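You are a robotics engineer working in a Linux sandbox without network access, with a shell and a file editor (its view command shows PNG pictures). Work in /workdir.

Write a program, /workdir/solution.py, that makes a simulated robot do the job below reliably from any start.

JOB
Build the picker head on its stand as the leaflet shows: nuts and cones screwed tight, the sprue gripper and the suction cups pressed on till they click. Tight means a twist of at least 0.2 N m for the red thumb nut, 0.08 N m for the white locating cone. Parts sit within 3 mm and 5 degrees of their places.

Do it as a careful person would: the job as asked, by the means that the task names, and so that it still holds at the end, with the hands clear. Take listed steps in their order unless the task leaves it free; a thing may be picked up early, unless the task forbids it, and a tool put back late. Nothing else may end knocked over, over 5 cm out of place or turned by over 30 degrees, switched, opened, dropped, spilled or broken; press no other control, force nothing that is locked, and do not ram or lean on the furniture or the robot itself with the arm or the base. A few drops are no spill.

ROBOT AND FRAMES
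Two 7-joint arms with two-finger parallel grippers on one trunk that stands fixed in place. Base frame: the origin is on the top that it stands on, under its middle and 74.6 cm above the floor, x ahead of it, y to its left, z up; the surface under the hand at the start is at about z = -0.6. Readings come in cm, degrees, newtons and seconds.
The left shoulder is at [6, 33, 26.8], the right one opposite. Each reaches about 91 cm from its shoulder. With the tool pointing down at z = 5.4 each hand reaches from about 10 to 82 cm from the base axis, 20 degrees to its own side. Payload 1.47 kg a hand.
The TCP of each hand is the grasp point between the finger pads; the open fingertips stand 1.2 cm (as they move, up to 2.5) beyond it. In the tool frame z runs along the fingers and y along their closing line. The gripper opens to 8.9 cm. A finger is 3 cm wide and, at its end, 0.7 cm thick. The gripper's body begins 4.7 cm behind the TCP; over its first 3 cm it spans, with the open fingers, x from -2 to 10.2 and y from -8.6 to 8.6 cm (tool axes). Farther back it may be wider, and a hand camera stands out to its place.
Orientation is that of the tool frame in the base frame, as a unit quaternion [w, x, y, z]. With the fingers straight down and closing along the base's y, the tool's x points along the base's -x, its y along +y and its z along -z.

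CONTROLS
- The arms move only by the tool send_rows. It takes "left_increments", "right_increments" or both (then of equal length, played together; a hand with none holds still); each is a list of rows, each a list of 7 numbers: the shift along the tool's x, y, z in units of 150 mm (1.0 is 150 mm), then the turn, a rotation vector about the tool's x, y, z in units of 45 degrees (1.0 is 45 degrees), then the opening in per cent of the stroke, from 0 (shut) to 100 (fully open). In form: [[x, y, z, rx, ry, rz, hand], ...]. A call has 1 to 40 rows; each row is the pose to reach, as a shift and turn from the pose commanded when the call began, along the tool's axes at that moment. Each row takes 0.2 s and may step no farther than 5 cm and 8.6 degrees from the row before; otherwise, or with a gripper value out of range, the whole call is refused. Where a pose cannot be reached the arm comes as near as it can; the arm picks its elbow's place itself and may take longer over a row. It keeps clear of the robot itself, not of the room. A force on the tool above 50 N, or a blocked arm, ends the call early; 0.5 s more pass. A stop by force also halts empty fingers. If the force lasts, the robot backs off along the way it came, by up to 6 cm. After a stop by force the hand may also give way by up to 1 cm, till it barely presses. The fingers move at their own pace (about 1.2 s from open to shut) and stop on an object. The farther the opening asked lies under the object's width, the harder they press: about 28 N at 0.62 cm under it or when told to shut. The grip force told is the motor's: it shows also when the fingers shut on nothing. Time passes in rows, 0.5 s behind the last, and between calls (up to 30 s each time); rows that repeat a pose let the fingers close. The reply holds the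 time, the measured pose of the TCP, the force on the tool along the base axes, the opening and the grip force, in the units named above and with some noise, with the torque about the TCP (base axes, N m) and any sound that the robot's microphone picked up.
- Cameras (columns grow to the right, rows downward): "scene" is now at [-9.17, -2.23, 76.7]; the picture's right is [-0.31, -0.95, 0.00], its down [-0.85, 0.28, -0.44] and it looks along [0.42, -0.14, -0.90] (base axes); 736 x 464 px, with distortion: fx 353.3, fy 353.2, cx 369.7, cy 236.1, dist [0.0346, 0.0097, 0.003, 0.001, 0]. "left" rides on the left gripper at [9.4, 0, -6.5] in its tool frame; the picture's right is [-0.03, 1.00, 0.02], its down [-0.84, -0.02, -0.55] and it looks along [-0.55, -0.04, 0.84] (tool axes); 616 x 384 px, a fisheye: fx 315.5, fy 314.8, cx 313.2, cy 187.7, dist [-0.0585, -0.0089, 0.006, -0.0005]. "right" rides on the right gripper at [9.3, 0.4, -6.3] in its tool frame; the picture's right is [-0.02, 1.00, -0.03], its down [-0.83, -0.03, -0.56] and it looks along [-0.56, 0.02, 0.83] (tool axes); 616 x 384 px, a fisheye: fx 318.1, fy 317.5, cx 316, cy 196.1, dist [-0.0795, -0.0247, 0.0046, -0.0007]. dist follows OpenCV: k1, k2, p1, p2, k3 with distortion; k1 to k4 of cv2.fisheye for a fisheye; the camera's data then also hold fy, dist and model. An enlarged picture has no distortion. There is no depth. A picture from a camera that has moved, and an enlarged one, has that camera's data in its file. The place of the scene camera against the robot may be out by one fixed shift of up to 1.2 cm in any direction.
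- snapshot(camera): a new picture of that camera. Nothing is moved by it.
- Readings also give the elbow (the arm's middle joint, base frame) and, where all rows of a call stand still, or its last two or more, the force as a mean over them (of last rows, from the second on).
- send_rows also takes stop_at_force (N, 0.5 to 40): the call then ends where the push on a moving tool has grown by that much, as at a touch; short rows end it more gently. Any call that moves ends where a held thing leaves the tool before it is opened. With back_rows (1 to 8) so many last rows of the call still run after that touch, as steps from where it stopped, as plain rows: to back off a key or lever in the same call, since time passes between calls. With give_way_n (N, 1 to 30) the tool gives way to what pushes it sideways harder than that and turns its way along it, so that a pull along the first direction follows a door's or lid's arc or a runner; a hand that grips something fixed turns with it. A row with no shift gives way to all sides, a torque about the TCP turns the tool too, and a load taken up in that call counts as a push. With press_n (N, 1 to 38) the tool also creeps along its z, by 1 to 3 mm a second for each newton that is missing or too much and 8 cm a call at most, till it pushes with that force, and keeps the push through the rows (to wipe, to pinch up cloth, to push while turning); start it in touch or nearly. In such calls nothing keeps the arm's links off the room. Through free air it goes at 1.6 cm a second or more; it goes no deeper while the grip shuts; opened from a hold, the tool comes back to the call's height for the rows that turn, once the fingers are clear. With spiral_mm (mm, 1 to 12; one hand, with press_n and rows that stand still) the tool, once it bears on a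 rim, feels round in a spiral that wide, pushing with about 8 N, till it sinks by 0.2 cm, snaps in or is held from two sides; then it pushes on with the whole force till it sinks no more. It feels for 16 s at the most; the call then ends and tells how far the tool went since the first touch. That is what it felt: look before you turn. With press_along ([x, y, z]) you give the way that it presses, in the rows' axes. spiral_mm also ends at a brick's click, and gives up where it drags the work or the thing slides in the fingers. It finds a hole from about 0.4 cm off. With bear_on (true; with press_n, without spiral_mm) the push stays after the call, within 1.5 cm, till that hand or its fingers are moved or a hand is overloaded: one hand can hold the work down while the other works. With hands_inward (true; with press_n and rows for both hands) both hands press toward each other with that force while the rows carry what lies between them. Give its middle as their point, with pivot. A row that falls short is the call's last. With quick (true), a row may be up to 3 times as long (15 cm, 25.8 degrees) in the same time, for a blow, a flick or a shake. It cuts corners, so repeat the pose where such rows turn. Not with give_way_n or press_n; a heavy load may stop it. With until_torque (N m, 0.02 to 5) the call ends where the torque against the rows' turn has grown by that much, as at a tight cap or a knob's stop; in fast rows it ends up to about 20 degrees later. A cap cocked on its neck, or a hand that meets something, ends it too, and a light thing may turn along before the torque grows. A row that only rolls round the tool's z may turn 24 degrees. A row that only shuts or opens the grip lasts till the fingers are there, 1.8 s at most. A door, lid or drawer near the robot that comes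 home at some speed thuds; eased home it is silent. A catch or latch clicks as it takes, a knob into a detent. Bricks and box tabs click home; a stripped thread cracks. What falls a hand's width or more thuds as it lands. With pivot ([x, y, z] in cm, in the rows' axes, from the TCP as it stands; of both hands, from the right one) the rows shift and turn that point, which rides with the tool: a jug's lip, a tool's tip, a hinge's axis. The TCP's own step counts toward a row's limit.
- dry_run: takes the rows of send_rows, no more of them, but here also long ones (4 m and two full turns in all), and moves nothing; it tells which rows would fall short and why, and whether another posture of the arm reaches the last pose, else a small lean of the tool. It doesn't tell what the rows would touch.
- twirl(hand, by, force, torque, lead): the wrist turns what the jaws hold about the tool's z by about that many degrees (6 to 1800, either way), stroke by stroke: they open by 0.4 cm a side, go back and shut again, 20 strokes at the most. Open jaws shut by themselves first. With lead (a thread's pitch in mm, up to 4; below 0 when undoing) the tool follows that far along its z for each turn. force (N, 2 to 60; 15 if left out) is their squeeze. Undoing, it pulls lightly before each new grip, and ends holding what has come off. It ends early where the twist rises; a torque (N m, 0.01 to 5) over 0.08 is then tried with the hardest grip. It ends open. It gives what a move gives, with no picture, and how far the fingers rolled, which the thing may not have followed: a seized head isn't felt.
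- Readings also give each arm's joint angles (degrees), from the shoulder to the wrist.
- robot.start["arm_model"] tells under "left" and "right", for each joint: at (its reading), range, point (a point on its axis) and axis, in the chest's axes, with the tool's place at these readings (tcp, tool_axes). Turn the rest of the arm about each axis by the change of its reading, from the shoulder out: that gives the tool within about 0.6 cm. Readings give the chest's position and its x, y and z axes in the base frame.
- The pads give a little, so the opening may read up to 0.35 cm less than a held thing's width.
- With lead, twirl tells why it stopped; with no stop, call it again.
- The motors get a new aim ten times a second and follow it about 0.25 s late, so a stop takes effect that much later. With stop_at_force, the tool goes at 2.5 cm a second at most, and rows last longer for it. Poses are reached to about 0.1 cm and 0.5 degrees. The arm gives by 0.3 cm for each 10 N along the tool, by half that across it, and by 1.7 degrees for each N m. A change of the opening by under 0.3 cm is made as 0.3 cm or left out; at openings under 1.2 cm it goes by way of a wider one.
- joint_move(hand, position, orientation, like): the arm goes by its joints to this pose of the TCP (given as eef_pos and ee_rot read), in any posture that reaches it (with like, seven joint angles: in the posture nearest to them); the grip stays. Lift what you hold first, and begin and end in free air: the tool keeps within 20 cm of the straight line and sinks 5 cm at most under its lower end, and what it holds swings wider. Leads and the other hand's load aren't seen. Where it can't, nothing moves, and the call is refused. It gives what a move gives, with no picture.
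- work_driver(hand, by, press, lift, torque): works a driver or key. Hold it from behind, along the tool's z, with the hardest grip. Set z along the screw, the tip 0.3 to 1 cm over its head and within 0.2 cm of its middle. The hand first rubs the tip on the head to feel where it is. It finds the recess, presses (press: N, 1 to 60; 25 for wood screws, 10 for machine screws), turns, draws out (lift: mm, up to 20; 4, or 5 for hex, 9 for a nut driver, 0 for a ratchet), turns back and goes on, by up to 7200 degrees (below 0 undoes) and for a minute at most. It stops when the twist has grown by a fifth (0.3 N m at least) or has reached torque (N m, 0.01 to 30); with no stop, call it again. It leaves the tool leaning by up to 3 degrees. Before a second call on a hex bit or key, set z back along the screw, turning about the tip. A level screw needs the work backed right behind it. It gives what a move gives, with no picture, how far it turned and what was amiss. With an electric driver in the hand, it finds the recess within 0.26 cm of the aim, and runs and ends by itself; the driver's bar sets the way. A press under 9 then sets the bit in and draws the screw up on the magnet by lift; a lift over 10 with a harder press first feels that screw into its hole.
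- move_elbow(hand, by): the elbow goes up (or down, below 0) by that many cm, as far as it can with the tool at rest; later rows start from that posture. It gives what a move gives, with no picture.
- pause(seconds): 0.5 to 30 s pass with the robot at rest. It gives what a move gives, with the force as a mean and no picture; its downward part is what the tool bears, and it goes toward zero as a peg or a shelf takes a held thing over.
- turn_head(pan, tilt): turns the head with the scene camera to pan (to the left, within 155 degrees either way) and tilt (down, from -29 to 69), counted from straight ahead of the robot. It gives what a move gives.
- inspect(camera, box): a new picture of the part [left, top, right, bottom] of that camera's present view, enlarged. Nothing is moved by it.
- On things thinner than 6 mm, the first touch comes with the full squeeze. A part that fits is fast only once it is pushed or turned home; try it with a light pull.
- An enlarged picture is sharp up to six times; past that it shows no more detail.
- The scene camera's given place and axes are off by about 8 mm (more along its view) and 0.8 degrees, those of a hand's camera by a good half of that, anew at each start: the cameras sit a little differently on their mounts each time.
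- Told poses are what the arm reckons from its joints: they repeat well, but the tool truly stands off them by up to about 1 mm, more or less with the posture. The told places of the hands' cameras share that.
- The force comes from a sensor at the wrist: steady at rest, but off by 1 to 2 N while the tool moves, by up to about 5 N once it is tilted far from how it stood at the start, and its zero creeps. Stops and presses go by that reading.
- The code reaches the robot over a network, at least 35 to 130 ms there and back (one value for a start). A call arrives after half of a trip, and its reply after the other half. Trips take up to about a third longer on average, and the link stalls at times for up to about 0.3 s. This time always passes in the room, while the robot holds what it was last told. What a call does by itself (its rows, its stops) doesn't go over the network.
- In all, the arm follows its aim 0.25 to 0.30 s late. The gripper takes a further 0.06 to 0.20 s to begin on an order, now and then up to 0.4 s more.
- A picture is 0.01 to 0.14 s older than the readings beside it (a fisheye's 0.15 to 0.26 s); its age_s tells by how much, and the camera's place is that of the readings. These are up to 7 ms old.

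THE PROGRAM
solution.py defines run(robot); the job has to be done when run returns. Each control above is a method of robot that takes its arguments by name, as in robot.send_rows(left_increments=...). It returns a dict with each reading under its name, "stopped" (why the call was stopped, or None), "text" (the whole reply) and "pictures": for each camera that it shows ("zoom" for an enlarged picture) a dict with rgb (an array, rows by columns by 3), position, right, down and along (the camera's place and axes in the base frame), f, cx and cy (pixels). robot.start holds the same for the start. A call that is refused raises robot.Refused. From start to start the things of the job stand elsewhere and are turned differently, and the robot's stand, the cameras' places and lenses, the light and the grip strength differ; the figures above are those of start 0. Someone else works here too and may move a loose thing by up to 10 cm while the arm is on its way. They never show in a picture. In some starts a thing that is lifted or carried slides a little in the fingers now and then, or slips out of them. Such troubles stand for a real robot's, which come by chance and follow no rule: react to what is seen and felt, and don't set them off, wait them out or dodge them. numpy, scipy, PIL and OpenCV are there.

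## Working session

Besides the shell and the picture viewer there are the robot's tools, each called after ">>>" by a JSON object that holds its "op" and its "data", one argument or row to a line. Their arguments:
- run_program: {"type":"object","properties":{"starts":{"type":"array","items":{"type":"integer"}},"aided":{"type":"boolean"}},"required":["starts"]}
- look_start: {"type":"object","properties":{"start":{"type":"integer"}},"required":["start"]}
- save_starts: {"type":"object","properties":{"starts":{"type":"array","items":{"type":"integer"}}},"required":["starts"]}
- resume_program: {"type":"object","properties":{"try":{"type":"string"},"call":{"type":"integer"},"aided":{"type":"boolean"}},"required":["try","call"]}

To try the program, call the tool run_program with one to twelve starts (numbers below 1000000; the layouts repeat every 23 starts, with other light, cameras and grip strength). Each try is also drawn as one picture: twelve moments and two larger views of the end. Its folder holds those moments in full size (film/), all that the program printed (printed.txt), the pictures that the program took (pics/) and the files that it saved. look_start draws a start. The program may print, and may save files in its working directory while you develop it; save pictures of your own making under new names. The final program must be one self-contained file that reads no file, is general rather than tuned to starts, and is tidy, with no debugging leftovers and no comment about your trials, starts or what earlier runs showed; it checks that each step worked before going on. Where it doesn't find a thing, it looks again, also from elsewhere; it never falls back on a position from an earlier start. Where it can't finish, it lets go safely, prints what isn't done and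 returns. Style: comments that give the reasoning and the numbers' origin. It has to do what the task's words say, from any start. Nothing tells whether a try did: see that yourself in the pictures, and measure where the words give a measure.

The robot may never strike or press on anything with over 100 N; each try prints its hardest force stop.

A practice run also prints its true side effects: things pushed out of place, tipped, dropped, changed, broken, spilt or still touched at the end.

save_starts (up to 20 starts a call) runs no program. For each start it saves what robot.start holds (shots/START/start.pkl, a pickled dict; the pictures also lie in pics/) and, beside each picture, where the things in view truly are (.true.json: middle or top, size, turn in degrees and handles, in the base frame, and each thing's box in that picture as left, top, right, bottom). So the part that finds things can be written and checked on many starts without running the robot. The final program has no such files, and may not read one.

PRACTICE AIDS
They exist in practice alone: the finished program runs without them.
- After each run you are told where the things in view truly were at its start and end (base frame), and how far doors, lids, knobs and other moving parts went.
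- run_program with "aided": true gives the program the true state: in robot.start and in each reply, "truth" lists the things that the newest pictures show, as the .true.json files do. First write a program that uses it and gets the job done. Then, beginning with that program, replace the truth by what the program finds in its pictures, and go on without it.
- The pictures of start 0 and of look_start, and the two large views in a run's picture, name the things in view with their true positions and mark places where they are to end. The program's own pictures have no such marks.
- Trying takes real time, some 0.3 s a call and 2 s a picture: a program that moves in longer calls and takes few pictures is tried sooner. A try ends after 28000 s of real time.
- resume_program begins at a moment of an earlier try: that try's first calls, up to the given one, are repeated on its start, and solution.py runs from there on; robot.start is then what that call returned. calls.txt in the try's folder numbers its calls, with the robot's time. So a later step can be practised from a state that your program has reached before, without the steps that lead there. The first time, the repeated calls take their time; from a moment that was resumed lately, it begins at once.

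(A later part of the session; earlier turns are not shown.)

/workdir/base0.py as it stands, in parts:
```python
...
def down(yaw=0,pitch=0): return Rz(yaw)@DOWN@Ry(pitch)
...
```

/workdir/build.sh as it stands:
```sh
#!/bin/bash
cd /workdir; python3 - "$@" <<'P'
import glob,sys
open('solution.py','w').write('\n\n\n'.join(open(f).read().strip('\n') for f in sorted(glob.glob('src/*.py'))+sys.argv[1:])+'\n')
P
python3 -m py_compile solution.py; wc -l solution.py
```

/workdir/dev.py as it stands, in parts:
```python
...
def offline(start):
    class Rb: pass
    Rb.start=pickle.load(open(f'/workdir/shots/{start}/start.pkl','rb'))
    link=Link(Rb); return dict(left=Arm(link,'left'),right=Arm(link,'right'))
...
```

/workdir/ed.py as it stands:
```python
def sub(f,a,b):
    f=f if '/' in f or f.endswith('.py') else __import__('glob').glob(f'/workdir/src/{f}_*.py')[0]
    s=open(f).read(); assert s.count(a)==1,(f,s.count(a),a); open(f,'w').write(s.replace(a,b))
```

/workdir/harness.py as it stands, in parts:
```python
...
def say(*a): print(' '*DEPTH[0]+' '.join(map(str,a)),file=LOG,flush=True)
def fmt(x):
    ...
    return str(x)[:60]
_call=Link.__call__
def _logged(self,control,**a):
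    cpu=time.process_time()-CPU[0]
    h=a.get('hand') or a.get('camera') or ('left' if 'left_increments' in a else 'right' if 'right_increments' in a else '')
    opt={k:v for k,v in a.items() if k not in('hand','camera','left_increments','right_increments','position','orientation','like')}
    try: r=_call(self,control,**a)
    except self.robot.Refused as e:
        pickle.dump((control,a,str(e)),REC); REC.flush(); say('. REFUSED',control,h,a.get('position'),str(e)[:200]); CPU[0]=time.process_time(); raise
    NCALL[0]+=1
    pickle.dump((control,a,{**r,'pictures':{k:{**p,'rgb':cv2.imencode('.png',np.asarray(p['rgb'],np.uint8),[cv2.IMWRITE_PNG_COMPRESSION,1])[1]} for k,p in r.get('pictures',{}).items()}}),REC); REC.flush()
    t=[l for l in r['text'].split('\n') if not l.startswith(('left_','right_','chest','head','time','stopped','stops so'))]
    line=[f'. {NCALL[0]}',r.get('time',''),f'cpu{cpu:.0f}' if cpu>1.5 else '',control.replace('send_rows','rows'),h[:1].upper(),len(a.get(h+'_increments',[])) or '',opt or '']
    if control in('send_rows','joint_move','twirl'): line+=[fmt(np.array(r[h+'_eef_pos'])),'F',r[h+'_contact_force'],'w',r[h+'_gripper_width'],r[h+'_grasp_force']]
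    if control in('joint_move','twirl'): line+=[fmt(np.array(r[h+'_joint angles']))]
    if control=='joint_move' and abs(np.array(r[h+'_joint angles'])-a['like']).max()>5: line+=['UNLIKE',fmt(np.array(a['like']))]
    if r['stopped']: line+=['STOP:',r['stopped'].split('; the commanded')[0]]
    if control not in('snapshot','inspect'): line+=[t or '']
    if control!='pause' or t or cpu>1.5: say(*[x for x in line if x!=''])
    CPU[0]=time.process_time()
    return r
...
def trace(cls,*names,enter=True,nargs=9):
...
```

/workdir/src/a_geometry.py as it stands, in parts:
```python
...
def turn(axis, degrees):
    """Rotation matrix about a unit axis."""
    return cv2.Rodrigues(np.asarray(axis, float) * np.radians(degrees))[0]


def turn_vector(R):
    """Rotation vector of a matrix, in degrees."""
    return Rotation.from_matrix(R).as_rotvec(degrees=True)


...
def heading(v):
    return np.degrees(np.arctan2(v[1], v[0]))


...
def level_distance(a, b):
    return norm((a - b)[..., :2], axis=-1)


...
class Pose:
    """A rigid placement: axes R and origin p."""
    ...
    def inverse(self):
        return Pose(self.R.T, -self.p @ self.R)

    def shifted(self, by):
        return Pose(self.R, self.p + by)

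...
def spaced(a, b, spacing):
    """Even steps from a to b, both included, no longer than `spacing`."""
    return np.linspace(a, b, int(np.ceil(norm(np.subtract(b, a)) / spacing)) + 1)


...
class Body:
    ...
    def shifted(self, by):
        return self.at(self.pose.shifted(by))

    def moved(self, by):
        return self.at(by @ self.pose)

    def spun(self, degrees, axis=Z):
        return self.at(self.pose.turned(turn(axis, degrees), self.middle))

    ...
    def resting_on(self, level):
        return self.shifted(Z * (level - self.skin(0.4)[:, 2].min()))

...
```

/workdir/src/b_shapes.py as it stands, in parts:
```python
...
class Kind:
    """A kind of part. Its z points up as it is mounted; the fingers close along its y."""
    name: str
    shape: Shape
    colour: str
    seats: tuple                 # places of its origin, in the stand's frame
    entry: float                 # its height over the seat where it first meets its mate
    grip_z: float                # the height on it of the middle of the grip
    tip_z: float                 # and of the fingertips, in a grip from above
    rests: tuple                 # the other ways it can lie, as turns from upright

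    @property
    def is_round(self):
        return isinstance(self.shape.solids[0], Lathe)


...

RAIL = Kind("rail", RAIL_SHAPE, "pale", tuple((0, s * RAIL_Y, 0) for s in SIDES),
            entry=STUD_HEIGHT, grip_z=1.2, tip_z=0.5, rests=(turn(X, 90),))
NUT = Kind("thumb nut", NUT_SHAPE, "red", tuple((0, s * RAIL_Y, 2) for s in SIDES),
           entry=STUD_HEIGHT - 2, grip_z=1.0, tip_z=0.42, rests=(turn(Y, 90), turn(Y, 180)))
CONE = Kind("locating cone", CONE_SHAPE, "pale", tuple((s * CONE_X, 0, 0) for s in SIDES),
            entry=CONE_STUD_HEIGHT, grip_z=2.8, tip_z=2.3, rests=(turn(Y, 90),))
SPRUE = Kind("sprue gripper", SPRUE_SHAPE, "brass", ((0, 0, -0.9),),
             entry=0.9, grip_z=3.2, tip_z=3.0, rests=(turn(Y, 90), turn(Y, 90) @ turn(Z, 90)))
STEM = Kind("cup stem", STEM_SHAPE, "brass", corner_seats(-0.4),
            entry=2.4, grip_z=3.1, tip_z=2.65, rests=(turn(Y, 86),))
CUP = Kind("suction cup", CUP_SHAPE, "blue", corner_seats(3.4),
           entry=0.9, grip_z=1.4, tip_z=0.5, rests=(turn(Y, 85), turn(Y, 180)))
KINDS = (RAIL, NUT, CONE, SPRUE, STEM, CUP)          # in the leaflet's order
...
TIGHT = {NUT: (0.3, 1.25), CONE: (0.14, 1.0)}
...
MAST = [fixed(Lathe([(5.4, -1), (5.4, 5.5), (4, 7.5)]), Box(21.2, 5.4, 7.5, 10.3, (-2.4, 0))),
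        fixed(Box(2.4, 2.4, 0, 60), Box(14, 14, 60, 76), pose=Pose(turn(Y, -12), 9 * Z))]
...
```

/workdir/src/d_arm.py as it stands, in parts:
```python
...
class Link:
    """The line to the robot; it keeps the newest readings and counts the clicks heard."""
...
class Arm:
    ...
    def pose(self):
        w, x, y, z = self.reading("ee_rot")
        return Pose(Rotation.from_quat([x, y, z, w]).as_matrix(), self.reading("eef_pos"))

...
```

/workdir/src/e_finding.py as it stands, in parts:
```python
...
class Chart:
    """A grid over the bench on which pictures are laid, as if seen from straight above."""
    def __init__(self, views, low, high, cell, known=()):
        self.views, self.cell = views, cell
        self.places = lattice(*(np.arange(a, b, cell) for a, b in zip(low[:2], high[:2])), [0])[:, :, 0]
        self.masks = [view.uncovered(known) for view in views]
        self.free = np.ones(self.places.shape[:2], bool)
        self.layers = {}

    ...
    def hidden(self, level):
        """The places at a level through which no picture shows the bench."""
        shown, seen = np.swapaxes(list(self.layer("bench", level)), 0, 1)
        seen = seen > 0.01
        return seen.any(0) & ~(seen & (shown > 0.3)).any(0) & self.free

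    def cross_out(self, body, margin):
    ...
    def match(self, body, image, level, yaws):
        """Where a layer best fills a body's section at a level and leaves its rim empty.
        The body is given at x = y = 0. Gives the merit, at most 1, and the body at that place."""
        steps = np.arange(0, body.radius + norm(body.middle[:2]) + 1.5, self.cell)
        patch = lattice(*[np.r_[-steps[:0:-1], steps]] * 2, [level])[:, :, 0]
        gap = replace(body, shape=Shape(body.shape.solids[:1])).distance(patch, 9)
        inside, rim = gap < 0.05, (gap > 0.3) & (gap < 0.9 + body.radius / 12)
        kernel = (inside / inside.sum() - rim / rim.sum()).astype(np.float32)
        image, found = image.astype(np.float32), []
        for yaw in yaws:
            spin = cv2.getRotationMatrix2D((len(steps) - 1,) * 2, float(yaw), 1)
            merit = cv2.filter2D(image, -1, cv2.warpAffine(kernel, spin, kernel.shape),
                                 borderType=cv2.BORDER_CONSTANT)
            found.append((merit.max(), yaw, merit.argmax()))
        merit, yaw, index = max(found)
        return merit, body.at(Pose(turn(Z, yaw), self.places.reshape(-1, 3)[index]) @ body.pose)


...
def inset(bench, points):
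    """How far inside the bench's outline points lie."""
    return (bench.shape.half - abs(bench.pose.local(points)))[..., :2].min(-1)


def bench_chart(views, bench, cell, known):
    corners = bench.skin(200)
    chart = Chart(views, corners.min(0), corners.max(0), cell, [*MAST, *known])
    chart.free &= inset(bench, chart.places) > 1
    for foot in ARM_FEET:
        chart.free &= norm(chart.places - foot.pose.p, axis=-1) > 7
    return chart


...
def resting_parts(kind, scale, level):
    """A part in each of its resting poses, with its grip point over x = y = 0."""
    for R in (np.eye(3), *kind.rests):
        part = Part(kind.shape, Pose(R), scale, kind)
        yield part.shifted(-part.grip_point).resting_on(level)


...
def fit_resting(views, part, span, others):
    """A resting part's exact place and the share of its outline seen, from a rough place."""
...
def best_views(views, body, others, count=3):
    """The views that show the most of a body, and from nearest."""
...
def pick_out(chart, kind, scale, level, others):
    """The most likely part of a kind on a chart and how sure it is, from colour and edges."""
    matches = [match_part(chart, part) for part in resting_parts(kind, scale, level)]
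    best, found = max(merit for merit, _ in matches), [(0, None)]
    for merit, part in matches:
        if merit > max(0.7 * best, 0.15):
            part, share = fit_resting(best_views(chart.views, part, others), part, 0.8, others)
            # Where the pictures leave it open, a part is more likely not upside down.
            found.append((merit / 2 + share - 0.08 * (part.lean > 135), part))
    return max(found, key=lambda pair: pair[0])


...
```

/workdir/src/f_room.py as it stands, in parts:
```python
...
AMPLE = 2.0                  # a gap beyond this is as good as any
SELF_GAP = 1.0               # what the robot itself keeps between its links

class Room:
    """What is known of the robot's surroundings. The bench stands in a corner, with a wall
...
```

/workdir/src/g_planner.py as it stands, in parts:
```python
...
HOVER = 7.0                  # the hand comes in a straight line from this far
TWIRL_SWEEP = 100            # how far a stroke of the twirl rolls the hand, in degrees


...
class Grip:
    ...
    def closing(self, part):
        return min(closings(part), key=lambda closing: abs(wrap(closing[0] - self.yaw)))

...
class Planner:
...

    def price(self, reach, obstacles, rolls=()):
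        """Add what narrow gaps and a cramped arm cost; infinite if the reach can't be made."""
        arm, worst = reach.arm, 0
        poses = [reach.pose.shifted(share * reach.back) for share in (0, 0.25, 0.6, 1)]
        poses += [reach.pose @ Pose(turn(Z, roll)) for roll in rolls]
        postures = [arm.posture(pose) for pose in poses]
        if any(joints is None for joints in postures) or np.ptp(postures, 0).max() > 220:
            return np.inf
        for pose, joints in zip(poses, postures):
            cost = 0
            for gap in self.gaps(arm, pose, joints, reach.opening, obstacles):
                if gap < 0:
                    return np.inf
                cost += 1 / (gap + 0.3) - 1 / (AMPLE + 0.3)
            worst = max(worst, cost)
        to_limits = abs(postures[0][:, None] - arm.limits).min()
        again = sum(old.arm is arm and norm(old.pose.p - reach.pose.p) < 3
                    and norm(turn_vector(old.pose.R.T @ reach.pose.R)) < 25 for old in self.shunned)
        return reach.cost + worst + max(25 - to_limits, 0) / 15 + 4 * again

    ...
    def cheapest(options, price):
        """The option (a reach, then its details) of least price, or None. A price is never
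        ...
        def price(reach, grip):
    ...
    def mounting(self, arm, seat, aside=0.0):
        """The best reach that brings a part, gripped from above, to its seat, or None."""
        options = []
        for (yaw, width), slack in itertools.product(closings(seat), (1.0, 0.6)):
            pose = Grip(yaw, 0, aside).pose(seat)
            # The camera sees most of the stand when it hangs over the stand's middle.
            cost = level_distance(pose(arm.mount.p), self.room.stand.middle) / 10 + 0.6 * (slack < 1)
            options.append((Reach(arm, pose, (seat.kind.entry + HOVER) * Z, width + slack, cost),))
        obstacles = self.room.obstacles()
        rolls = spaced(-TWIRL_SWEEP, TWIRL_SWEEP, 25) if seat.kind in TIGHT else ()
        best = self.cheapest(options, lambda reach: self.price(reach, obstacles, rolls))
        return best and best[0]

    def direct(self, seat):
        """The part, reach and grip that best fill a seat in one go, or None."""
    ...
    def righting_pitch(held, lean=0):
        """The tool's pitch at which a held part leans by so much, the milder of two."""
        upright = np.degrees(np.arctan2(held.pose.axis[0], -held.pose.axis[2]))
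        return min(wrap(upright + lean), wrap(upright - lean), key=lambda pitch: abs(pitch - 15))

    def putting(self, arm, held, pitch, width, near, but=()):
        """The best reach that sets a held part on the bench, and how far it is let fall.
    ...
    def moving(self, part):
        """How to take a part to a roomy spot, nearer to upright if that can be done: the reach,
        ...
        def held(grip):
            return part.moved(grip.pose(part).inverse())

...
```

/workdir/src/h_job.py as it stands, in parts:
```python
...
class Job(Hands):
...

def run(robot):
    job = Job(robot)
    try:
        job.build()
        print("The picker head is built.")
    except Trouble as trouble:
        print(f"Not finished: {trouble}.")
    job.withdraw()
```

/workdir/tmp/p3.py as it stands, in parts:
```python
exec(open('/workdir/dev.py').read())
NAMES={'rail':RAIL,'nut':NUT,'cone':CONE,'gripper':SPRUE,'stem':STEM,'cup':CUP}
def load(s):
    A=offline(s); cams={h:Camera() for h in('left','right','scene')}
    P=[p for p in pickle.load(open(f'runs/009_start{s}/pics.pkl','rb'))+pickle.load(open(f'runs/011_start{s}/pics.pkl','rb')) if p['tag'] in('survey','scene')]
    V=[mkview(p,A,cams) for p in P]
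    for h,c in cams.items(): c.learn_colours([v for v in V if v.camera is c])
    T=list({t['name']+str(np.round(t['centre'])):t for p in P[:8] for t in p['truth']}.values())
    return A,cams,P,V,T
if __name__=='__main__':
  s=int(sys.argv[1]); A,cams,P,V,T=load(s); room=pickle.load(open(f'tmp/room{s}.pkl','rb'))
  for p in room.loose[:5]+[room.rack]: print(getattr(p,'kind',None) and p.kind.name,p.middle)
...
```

```bash
cd /workdir && cut -c1-300 $(ls -d runs/*| tail -1)/log.txt | sed 's/row \([0-9]*\), [0-9, ]*/row \1.. /'
```

```text
. 1 3.0 joint_move L [48.15 24.79 40.16] F [0.2, -0.2, 0.1] w 8.88 0.0 [4 -8 8 97 -2 91 -23]
. 2 6.0 joint_move L [36.07 43.92 42.04] F [0.0, 0.1, 0.3] w 8.88 0.1 [-22 -27 1 111 1 96 90]
. 3 8.7 joint_move R [30.75 -57.74 40.00] F [0.3, 0.3, -0.3] w 8.88 0.1 [-44 -23 -1 111 -0 92 0]
. 4 10.3 rows R 1 [30.73 -57.75 40.00] F [-0.2, 0.2, -0.2] w 2.96 0.0 ["right joints allow a turn about the tool's z of: [240.0, -250.0]"]
. 5 dry_run R 6 ['every row is in reach']
. 6 11.3 joint_move R [30.73 -57.75 40.00] F [-0.2, 0.1, -0.2] w 2.96 0.0 [-44 -23 -1 111 -0 92 0]
. 7 14.0 twirl R {'by': 90, 'force': 15, 'torque': 0.3, 'lead': 1.25} [30.73 -57.75 40.00] F [0.2, 0.1, 0.0] w 0.0 22.6 [-44 -23 -1 111 -0 92 0] STOP: the jaws are shut, and hold nothing ['fingers rolled: 0.0', 'strokes: 0']
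. 8 14.9 joint_move R [30.73 -57.75 40.00] F [0.0, -0.1, 0.0] w 0.0 22.3 [-44 -23 -1 111 -0 92 0]
. 9 17.0 twirl R {'by': 400, 'force': 15, 'torque': 0.3, 'lead': 1.25} [30.73 -57.75 40.00] F [-0.1, 0.3, -0.3] w 0.0 22.8 [-44 -23 -1 111 -0 92 0] STOP: the jaws are shut, and hold nothing ['fingers rolled: 0.0', 'strokes: 0']
. 10 20.8 joint_move R [30.78 -57.75 39.95] F [0.4, 0.4, -0.1] w 0.0 22.4 [-40 -23 -4 111 -1 92 -148] UNLIKE [-45 -23 -0 111 -0 92 -150]
. 11 22.9 twirl R {'by': 400, 'force': 15, 'torque': 0.3, 'lead': 1.25} [30.78 -57.75 39.95] F [0.2, 0.5, -0.4] w 0.0 23.0 [-40 -23 -4 111 -1 92 -148] STOP: the jaws are shut, and hold nothing ['fingers rolled: 0.0', 'strokes: 0']
. 12 29.5 joint_move R [30.76 -57.73 40.00] F [-0.1, 0.0, -0.1] w 0.0 22.5 [-45 -23 0 111 0 92 150]
. 13 31.7 twirl R {'by': 400, 'force': 15, 'torque': 0.3, 'lead': 1.25} [30.77 -57.73 40.01] F [0.0, 0.3, -0.1] w 0.0 22.3 [-45 -23 0 111 0 92 150] STOP: the jaws are shut, and hold nothing ['fingers rolled: 0.0', 'strokes: 0']
. 14 33.1 rows R 1 [30.76 -57.73 40.00] F [0.3, 0.1, -0.1] w 3.0 0.1 ["right joints allow a turn about the tool's z of: [30.0, -360.0]"]
. 15 37.0 joint_move R [27.59 -61.11 25.50] F [0.0, 0.1, -0.3] w 3.0 0.0 [-50 -23 -2 135 -1 68 -4]
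. 16 40.9 joint_move R [20.97 -58.97 11.99] F [-0.3, -0.3, -0.2] w 3.0 0.1 [-57 -24 -3 160 -2 44 -158]
. 17 dry_run R 38 ["right hand would fall short: row 27.. (row 27: the arm would meet the robot's body; short by 0.4 cm and 0.0 degrees; no clear posture reaches the last pose from here; it does with the tool turned by [-5.0, 30.0, 0.0] degrees about the bas
   first bad [14.24 -47.28 12.00]y-80p0 None
. 18 43.2 joint_move R [21.02 -58.95 11.98] F [0.0, 0.3, -0.4] w 3.0 0.0 [-60 -24 -0 160 -0 44 -90]
. 19 dry_run R 38 ["right hand would fall short: row 34.. (row 34: the arm would meet the robot's body; short by 0.7 cm and 0.0 degrees; no clear posture reaches the last pose from here; it does with the tool turned by [26.0, 15.0, 0.0] degrees about the base axes)"]
   first bad [12.50 -44.25 12.00]y-150p0 None
. 20 45.9 joint_move R [21.01 -58.94 11.95] F [-0.1, 0.2, -0.5] w 3.0 0.1 [-60 -24 -1 160 -0 44 0]
. 21 dry_run R 38 ["right hand would fall short: row 36.. (row 36: the arm would meet the robot's body; short by 0.4 cm and 0.0 degrees; no clear posture reaches the last pose from here; it does with the tool turned by [4.0, 14.0, 0.0] degrees about the base axes)"]
   first bad [12.00 -43.38 12.00]y120p-0 None
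. 22 48.8 joint_move R [20.98 -58.96 11.97] F [0.0, 0.1, -0.4] w 3.0 0.2 [-60 -24 -0 160 -0 44 -100]
. 23 50.3 joint_move R [15.46 -49.40 12.00] F [-0.1, 0.1, -0.4] w 3.0 0.0 [-59 -59 -1 178 -1 61 -99]
. 24 53.1 twirl R {'by': 400, 'force': 15, 'torque': 0.3, 'lead': 1.25} [15.47 -49.41 12.01] F [-0.2, 0.1, -0.6] w 0.0 22.9 [-59 -59 -1 178 -1 61 -99] STOP: the jaws are shut, and hold nothing ['fingers rolled: 0.0', 'strokes: 0']
. 25 54.6 joint_move R [21.01 -59.01 11.99] F [0.1, -0.2, -0.5] w 0.0 22.4 [-59 -24 -1 159 -0 44 -100]
. 26 59.3 joint_move R [20.96 -59.01 11.99] F [0.0, 0.4, -0.4] w 0.0 22.5 [-60 -24 0 160 0 44 100]
. 27 60.8 joint_move R [15.46 -49.42 11.99] F [0.0, 0.1, -0.4] w 0.0 22.3 [-60 -59 0 178 0 61 100]
. 28 63.0 twirl R {'by': 400, 'force': 15, 'torque': 0.3, 'lead': 1.25} [15.47 -49.45 11.98] F [0.2, -0.1, -0.5] w 0.0 23.3 [-60 -59 0 178 0 61 100] STOP: the jaws are shut, and hold nothing ['fingers rolled: 0.0', 'strokes: 0']
. 29 64.5 joint_move R [20.98 -59.00 11.97] F [0.1, -0.1, -0.5] w 0.0 22.5 [-60 -24 0 160 0 44 100]
. 30 69.0 joint_move R [20.99 -58.97 34.98] F [0.4, 0.0, -0.5] w 0.0 22.4 [-56 -35 -3 128 -2 86 -88]
. 31 70.8 joint_move R [33.54 -44.86 35.01] F [0.0, -0.2, -0.3] w 0.0 22.9 [-20 -35 -2 128 -1 87 -88]
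. 32 72.3 joint_move R [35.18 -26.05 34.99] F [0.1, -0.2, -0.5] w 0.0 22.8 [14 -35 -1 128 -0 86 -89]
. 33 74.0 joint_move R [25.24 -10.01 34.97] F [0.1, 0.1, -0.3] w 0.0 23.0 [50 -34 0 128 0 87 -90]
. 34 75.4 rows R 1 [25.25 -10.02 34.97] F [0.2, -0.3, -0.6] w 3.0 0.0 ["right joints allow a turn about the tool's z of: [320.0, -160.0]"]
. 35 76.9 joint_move R [19.97 -14.06 19.98] F [0.1, 0.3, -0.5] w 3.0 0.0 [54 -49 0 161 0 69 -77]
. 36 dry_run R 37 ['every row is in reach']
. 37 79.6 joint_move R [19.98 -13.97 19.94] F [0.1, 0.0, -0.2] w 3.0 0.1 [55 -49 -1 161 -1 68 -166]
. 38 dry_run R 37 ["right hand would fall short: row 37 (row 37: the arm would meet the robot's body; short by 0.7 cm and 0.0 degrees; no clear posture reaches the last pose from here)"]
   first bad [2.00 -2.00 20.00]y40p-0 [-1.02 -2.57  0.96  2.  ]
. 39 85.8 joint_move R [20.01 -14.00 19.95] F [0.4, 0.2, -0.5] w 3.0 0.1 [51 -49 2 161 2 68 102]
. 40 dry_run R 37 ['every row is in reach']
. 41 92.0 joint_move R [21.97 -10.04 20.01] F [0.0, -0.2, -0.5] w 3.0 0.0 [56 -38 -1 154 -1 63 -164]
. 42 93.2 rows R 1 [21.97 -10.04 20.00] F [0.0, -0.2, -0.3] w 1.01 0.0 ["right joints allow a turn about the tool's z of: [360.0, -80.0]"]
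. 43 95.6 rows R 9 [5.98 -6.58 19.98] F [0.2, -0.2, -0.2] w 1.01 0.1 ["right joints allow a turn about the tool's z of: [60.0, -100.0]"]
. 44 98.1 twirl R {'by': 400, 'force': 15, 'torque': 0.3, 'lead': 1.25} [6.00 -6.57 19.99] F [0.2, 0.1, -0.4] w 0.0 22.6 [70 -44 18 156 13 66 -142] STOP: the jaws are shut, and hold nothing ['fingers rolled: 0.0', 'strokes: 0']
. 45 100.5 rows R 9 [22.03 -9.99 19.99] F [0.3, -0.2, -0.5] w 1.01 0.1 ["right joints allow a turn about the tool's z of: [360.0, -80.0]"]
. 46 104.3 joint_move R [22.00 -9.98 20.00] F [-0.1, 0.1, -0.3] w 1.01 0.1 [53 -37 2 154 1 63 -16]
. 47 105.2 rows R 1 [22.00 -9.98 20.00] F [0.1, -0.2, -0.5] w 1.01 0.1 ["right joints allow a turn about the tool's z of: [250.0, -230.0]"]
. 48 107.6 rows R 9 [5.94 -6.49 19.91] F [-0.1, 0.3, -0.4] w 1.01 0.2 ["right joints allow a turn about the tool's z of: [220.0, -60.0]"]
. 49 110.0 twirl R {'by': 400, 'force': 15, 'torque': 0.3, 'lead': 1.25} [6.03 -6.52 19.92] F [-0.1, 0.2, -0.7] w 0.0 22.5 [67 -44 20 156 15 67 6] STOP: the jaws are shut, and hold nothing ['fingers rolled: 0.0', 'strokes: 0']
. 50 112.5 rows R 9 [21.96 -10.06 20.10] F [-0.3, -0.2, -0.4] w 1.01 0.1 ["right joints allow a turn about the tool's z of: [250.0, -230.0]"]
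```

```bash
cd /workdir
cat > tmp/p4.py <<'E'
# offline planner test on true layouts
exec(open('/workdir/dev.py').read()); 
import os; os.chdir('/workdir/tmp'); exec(open('/workdir/harness.py').read()); os.chdir('/workdir')
NAMES={'rail':RAIL,'nut':NUT,'cone':CONE,'gripper':SPRUE,'stem':STEM,'cup':CUP}
def true_parts(s,room):
    P=pickle.load(open(f'runs/009_start{s}/pics.pkl','rb'))
    T=list({t['name']+str(np.round(t['centre'])):t for p in P[:8] for t in p['truth']}.values()); out=[]
    for t in T:
        k=NAMES.get(t['name'].split()[-1])
        if not k: continue
        p=list(resting_parts(k,room.scale,room.level))[int(k in(CONE,SPRUE))]
        near=[q for q in room.loose if q.kind is k and level_distance(q.middle,np.array(t['centre']))<1.5]
        yaw=heading(near[0].pose.axis) if near and k in(CONE,SPRUE) else t['yaw']
        p=p.spun(yaw); out.append(p.shifted([*(t['centre']-p.middle)[:2],0]))
    return out
for s in map(int,sys.argv[1:]):
    A=offline(s); room=pickle.load(open(f'tmp/room{s}.pkl','rb'))
    for p in room.loose: p.kind=[k for k in KINDS if k.name==p.kind.name][0]
    room.loose=true_parts(s,room); room.clutter=None; arms=list(A.values()); pl=Planner(room,arms); print('== start',s)
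    for kind in KINDS:
        for place in kind.seats:
            seat=room.seat(kind,place); t0=time.time(); o=[]
            for it in range(3):
                plan=pl.direct(seat)
                if plan: o+=['direct',fmt(plan),fmt(pl.mounting(plan[1].arm,seat))]; room.loose.remove(plan[0]); break
                for p in [p for p in room.loose if p.kind is kind]:
                    m=pl.moving(p); o+=['move',fmt(p),fmt(m)]
                    if m:
                        r,g,lean=m; held=p.moved(g.pose(p).inverse()); put=pl.putting(r.arm,held,g.pitch if lean is None else pl.righting_pitch(held,lean),g.closing(p)[1],p.middle,[p])
                        room.loose.remove(p); room.loose.append(held.moved(put[0].pose).resting_on(room.level)); o+=[fmt(put),'\n     ']; break
                else: o+=['STUCK']; break
            room.built.append(seat); print(f'{time.time()-t0:4.0f}s',*o,flush=True)
E
time timeout 550 python3 tmp/p4.py 0
```

```text
== start 0
   0s direct (rail@[12.20 -12.20 0.41]/0 L[12.20 -12.20 2.43]y118p0o3.6c0.1 G(118,0,0)) L[32.77 -18.35 6.85]y88p0o3.2c2.5
   0s direct (rail@[39.90 1.80 0.41]/0 L[39.90 1.80 2.43]y99p0o3.6c0.1 G(-261,0,0)) L[23.13 -18.01 6.85]y88p0o3.2c2.5
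  18s move nut@[25.70 -26.30 0.20]/0 None move nut@[16.00 -46.40 0.20]/0 (R[16.23 -46.80 2.57]y120p-35o3.9c1.5 G(120,-35,0) 0) (R[18.28 1.83 2.57]y-150p-35o3.9c0.0 0) 
      direct (nut@[17.88 1.60 0.20]/0 L[17.88 1.60 2.34]y150p0o3.9c0.2 G(150,0,0)) L[32.77 -18.35 8.77]y60p0o3.5c2.0
  14s move nut@[25.70 -26.30 0.20]/0 None STUCK
   3s move cone@[37.60 -18.00 0.41]/90 None move cone@[31.00 -2.90 0.41]/90 (R[30.93 -3.05 2.58]y-116p-27o3.4c0.7 G(244,-27,0) 0) (R[36.82 10.63 2.55]y120p63o3.4c0.1 0) 
      direct (cone@[37.91 8.75 2.72]/0 L[37.91 8.75 4.24]y0p0o3.4c0.1 G(0,0,0)) L[27.80 -22.60 8.67]y165p0o3.0c1.5
   1s move cone@[37.60 -18.00 0.41]/90 None STUCK
   1s move gripper@[37.30 -56.90 0.41]/90 (R[37.32 -56.92 2.56]y134p-27o4.0c1.4 G(134,-27,0) 0) (R[36.51 2.67 2.95]y120p63o4.0c0.6 0) 
      direct (gripper@[37.59 0.81 2.92]/0 L[37.59 0.81 4.94]y-150p0o3.4c0.1 G(-150,0,0)) L[27.95 -18.18 8.45]y88p0o3.6c2.0
   3s direct (stem@[38.00 -29.20 1.76]/0 L[38.00 -29.20 4.60]y0p0o3.1c0.5 G(0,0,0)) L[32.51 -25.79 8.62]y-30p0o2.7c2.5
   2s move stem@[44.20 -32.70 1.76]/0 (R[44.08 -33.14 4.21]y75p-15o3.1c0.5 G(75,-15,0) 0) (R[37.13 0.81 4.21]y0p-15o3.1c0.0 0) 
      direct (stem@[37.59 0.81 1.76]/0 L[37.59 0.81 4.60]y0p0o3.1c0.1 G(0,0,0)) L[22.87 -25.45 8.62]y-120p0o2.7c2.0
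   2s direct (stem@[25.20 -52.10 1.76]/0 R[25.20 -52.10 4.60]y0p0o3.1c1.1 G(0,0,0)) R[33.03 -10.91 8.62]y90p0o2.7c2.3
   2s direct (stem@[26.00 -38.40 1.76]/0 R[26.64 -39.04 4.60]y135p0o3.1c3.5 G(135,0,-0.9)) R[23.39 -10.57 8.62]y120p0o2.7c2.6
   3s direct (cup@[22.60 14.00 0.62]/0 R[22.60 14.00 2.41]y0p0o4.0c0.2 G(0,0,0)) R[32.51 -25.79 10.26]y-60p0o3.6c1.1
  11s move cup@[31.70 -28.30 0.62]/0 (R[31.54 -28.91 2.54]y-105p40o4.0c2.9 G(255,40,0) 0) (R[37.04 1.12 2.54]y150p40o4.0c0.0 0) 
      direct (cup@[37.59 0.81 0.62]/0 L[37.59 0.81 2.41]y0p0o4.0c0.1 G(0,0,0)) L[22.87 -25.45 10.26]y-120p0o3.6c0.4
   2s direct (cup@[29.40 -42.80 0.62]/0 R[29.40 -42.80 2.41]y30p0o4.0c1.4 G(30,0,0)) R[33.03 -10.91 10.26]y75p0o3.6c0.8
   9s move cup@[21.80 -8.90 0.62]/0 (R[21.24 -7.93 2.56]y-60p-27o4.0c2.1 G(300,-27,-0.5) 0) (R[18.85 1.04 2.56]y150p-27o4.0c0.0 0) 
      direct (cup@[17.88 1.60 0.62]/0 L[17.88 1.60 2.41]y150p0o4.0c0.2 G(150,0,0)) L[23.39 -10.57 10.26]y120p0o3.6c0.4
real	1m10.980s
user	1m10.908s
sys	0m0.077s
```

```bash
cd /workdir && python3 - <<'E'
from ed import sub
sub('e','''        self.free = np.ones(self.places.shape[:2], bool)
''','''        self.free = np.ones(self.places.shape[:2], bool)      # not taken up by a known thing
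        self.on_bench = self.free.copy()
''')
sub('e','''        return seen.any(0) & ~(seen & (shown > 0.3)).any(0) & self.free
''','''        return seen.any(0) & ~(seen & (shown > 0.3)).any(0) & self.free & self.on_bench
''')
sub('e','''                                 borderType=cv2.BORDER_CONSTANT)
''','''                                 borderType=cv2.BORDER_CONSTANT) * self.on_bench
''')
sub('e','''    chart = Chart(views, corners.min(0), corners.max(0), cell, [*MAST, *known])
    chart.free &= inset(bench, chart.places) > 1
''','''    chart = Chart(views, corners.min(0) - 2, corners.max(0) + 2, cell, [*MAST, *known])
    chart.on_bench = inset(bench, chart.places) > 1.5
''')
sub('e','''    for merit, part in matches:
        if merit > max(0.7 * best, 0.15):
            part, share = fit_resting(best_views(chart.views, part, others), part, 0.8, others)
            # Where the pictures leave it open, a part is more likely not upside down.
            found.append((merit / 2 + share - 0.08 * (part.lean > 135), part))
''','''    for rest, (merit, part) in enumerate(matches):
        if merit > max(0.7 * best, 0.15):
            part, share = fit_resting(best_views(chart.views, part, others), part, 0.8, others)
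            # Where the pictures leave it open, a part more likely lies in its steadiest way.
            found.append((merit / 2 + share - 0.1 * (rest > 0), part))
''')
sub('e','for R in (np.eye(3), *kind.rests):','for R in kind.rests:')
sub('b','''    rests: tuple                 # the other ways it can lie, as turns from upright''','''    rests: tuple                 # the ways it can lie, as turns from upright; the steadiest first''')
sub('b','rests=(turn(X, 90),))','rests=(UPRIGHT, turn(X, 90)))')
sub('b','rests=(turn(Y, 90), turn(Y, 180)))','rests=(UPRIGHT, LYING, UPSIDE_DOWN))')
sub('b','rests=(turn(Y, 90),))','rests=(LYING, UPRIGHT))')
sub('b','rests=(turn(Y, 90), turn(Y, 90) @ turn(Z, 90)))','rests=(LYING, UPRIGHT, LYING @ turn(Z, 90)))')
sub('b','rests=(turn(Y, 86),))','rests=(UPRIGHT, turn(Y, 86)))')
sub('b','rests=(turn(Y, 85), turn(Y, 180)))','rests=(UPRIGHT, turn(Y, 85), UPSIDE_DOWN))')
sub('b','''RAIL = Kind("rail"''','''UPRIGHT, LYING, UPSIDE_DOWN = (turn(Y, lean) for lean in (0, 90, 180))
RAIL = Kind("rail"''')
sub('f','SELF_GAP = 1.0 ','SELF_GAP = 0.5 ')
sub('g','''TWIRL_SWEEP = 100            # how far a stroke of the twirl rolls the hand, in degrees
''','')
sub('g','def price(self, reach, obstacles, rolls=()):','def price(self, reach, obstacles):')
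sub('g','''        poses += [reach.pose @ Pose(turn(Z, roll)) for roll in rolls]
''','')
sub('g','''        rolls = spaced(-TWIRL_SWEEP, TWIRL_SWEEP, 25) if seat.kind in TIGHT else ()
        best = self.cheapest(options, lambda reach: self.price(reach, obstacles, rolls))
''','''        best = self.cheapest(options, lambda reach: self.price(reach, obstacles))
''')
E
cat > main.py <<'E'
trace(Hands,'find_walls','survey','approach','go_to_any',nargs=1)
trace(Job,'calibrate','feel_plate','update_map','locate','pick','measure_load','put_down','move_aside','clear_the_stand','insert','screw_tight','press_home','inspect_seat','complete','recover')
trace(Planner,'direct','moving',enter=False)
trace(Planner,'route',enter=False,nargs=1)
trace(None,'find_stand','find_leaflet','find_bench','adjust_cameras',enter=False,nargs=0)
_fit=fit_body
def fit_body(views,body,*a,**k):
    r=_fit(views,body,*a,**k); who=sys._getframe(1).f_code.co_name
    if len(views)==1: say('~',who,fmt(r[0]),'moved',fmt(r[0].middle-body.middle),fmt(turn_vector(r[0].pose.R@body.pose.R.T)),'share',fmt(r[1]))
    return r
_map=Room.map_parts
def _m(self,*a): _map(self,*a); say('MAP',fmt(self.loose),'rack',fmt(self.rack),'level',fmt(self.level))
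Room.map_parts=_m
_fill=Job.fill
def _f(self,seat,*a):
    say('=== FILL',len(self.room.built),fmt(seat),'call',NCALL[0]); return _fill(self,seat,*a)
Job.fill=_f
class Enough(BaseException): pass
_recover=Job.recover; TROUBLES=[]; MAXT=4
def _r(self,t):
    TROUBLES.append(t)
    if len(TROUBLES)>MAXT: raise Enough
    return _recover(self,t)
Job.recover=_r
_init=Job.__init__
def _i(self,robot): _init(self,robot); globals()['JOB']=self
Job.__init__=_i
_run=run
def run(robot):
    try: _run(robot)
    except Enough: print('too many troubles')
    except Exception: say(traceback.format_exc()); print('EXC',traceback.format_exc()[-700:])
E
cat > replay.py <<'E'
"""python3 -i replay.py RUN [stop_call]: replays the recorded replies through the present sources (log in tmp/replay/log.txt)."""
import os,sys,glob
exec(open('/workdir/dev.py').read())
RUN=glob.glob(f'/workdir/runs/{sys.argv[1]}*')[-1] if '_' not in sys.argv[1] else '/workdir/runs/'+sys.argv[1]
def records(run):
    f=open(run+'/rec.pkl','rb')
    while True:
        try: yield pickle.load(f)
        except EOFError: return
def decode(r): return {**r,'pictures':{k:{**p,'rgb':cv2.imdecode(p['rgb'],-1)} for k,p in r['pictures'].items()}}
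class Done(BaseException): pass
class Replayer:
    class Refused(Exception): pass
    def __init__(s,run,stop):
        s.it=records(run); s.start=decode(next(s.it)[2]); s.n=0; s.stop=stop
    def __getattr__(s,name):
        def f(**a):
            if s.n>=s.stop: raise Done('stop')
            c,b,r=next(s.it,(None,)*3)
            if c!=name or a.get('hand')!=b.get('hand') or a.get('camera')!=b.get('camera'): raise Done(f'diverged at {s.n+1}: {name} vs {c}')
            if isinstance(r,str): raise s.Refused(r)
            s.n+=1; return decode(r)
        return f
os.makedirs('/workdir/tmp/replay',exist_ok=True); os.chdir('/workdir/tmp/replay')
for f in('harness','main'): exec(compile(open(f'/workdir/{f}.py').read(),f,'exec'))
os.chdir('/workdir'); REC=open('/dev/null','wb')
def replay(stop=1e9):
    global FR
    try: _run(Replayer(RUN,stop))
    except Done as e:
        print(e); FR={}; tb=e.__traceback__
        while tb: FR[tb.tb_frame.f_code.co_name]=tb.tb_frame.f_locals; tb=tb.tb_next
E
python3 - <<'E'
from ed import sub
sub('/workdir/main.py','''def run(robot):
''','''def run(robot):
    record('start',{},robot.start)
''')
sub('/workdir/harness.py','''    pickle.dump((control,a,{**r,'pictures':{k:{**p,'rgb':cv2.imencode('.png',np.asarray(p['rgb'],np.uint8),[cv2.IMWRITE_PNG_COMPRESSION,1])[1]} for k,p in r.get('pictures',{}).items()}}),REC); REC.flush()
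''','''    record(control,a,r)
''')
sub('/workdir/harness.py','''_call=Link.__call__
''','''def record(control,a,r): pickle.dump((control,a,{**r,'pictures':{k:{**p,'rgb':cv2.imencode('.png',np.asarray(p['rgb'],np.uint8),[cv2.IMWRITE_PNG_COMPRESSION,1])[1]} for k,p in r.get('pictures',{}).items()}}),REC); REC.flush()
_call=Link.__call__
''')
sub('/workdir/harness.py',"'stopped','stops so'))]","'stopped','stops so','left joints','right joints','every row'))]")
E
./build.sh harness.py main.py
```

```text
2171 solution.py
```

>>> {"op": "run_program", "data": {
  "starts": [0],
  "aided": true
}}

```text
start 0: the program ran to its end; ended at 1176 s after 495 calls; force stops 0; side effects: none; picture: runs/014_start0/film.png
truly, at the start (base frame, cm): aluminium rail middle [12.2, -12.2, 0.4], turned -62.0 degrees; aluminium rail middle [39.9, 1.8, 0.4], turned 99.0 degrees; brass cup stem middle [44.2, -32.7, 1.7], turned 104.0 degrees; brass cup stem middle [25.2, -52.1, 1.7], turned -31.0 degrees; brass cup stem middle [26.0, -38.4, 1.7], turned 128.0 degrees; brass cup stem middle [38.0, -29.2, 1.7], turned 24.0 degrees; red thumb nut middle [25.7, -26.3, 0.2], turned 30.0 degrees; white locating cone middle [37.6, -18.0, 0.4], turned 56.0 degrees; red thumb nut middle [16.0, -46.4, 0.2], turned 168.0 degrees; white locating cone middle [31.0, -2.9, 0.4], turned 62.0 degrees; blue suction cup middle [22.6, 14.0, 0.6], turned 105.0 degrees; blue suction cup middle [31.7, -28.3, 0.6], turned 29.0 degrees; blue suction cup middle [21.8, -8.9, 0.6], turned -5.0 degrees; blue suction cup middle [29.4, -42.8, 0.6], turned -91.0 degrees; sprue gripper middle [37.3, -56.9, 0.4], turned -48.0 degrees; leaflet middle [58.9, -7.8, 13.4], turned -96.0 degrees
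truly, at the end (base frame, cm): aluminium rail middle [23.0, -18.6, 4.8], turned 88.0 degrees; aluminium rail middle [32.6, -19.0, 4.8], turned 88.0 degrees; brass cup stem middle [44.2, -32.7, 1.7], turned 104.0 degrees; brass cup stem middle [25.2, -52.1, 1.7], turned -31.0 degrees; brass cup stem middle [26.0, -38.4, 1.7], turned 128.0 degrees; brass cup stem middle [38.0, -29.2, 1.7], turned 24.0 degrees; red thumb nut middle [32.6, -19.0, 6.6], turned -136.0 degrees; white locating cone middle [27.6, -23.3, 7.1], turned -10.0 degrees; red thumb nut middle [23.0, -18.7, 6.6], turned 172.0 degrees; white locating cone middle [31.0, -2.9, 0.4], turned 62.0 degrees; blue suction cup middle [22.6, 14.0, 0.6], turned 105.0 degrees; blue suction cup middle [29.8, 9.0, 0.6], turned -61.0 degrees; blue suction cup middle [21.8, -8.9, 0.6], turned -5.0 degrees; blue suction cup middle [29.4, -42.8, 0.6], turned -91.0 degrees; sprue gripper middle [37.3, -56.9, 0.4], turned -48.0 degrees; stem rack middle [36.9, -44.3, 0.8], turned -66.0 degrees
Trying again: something has been put in the hand's way.
Trying again: the fingers did not get the thumb nut.
Trying again: there is no clear way for the right arm.
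Trying again: there is no clear way for the left arm.
Trying again: there is no clear way for the left arm.
too many troubles
```

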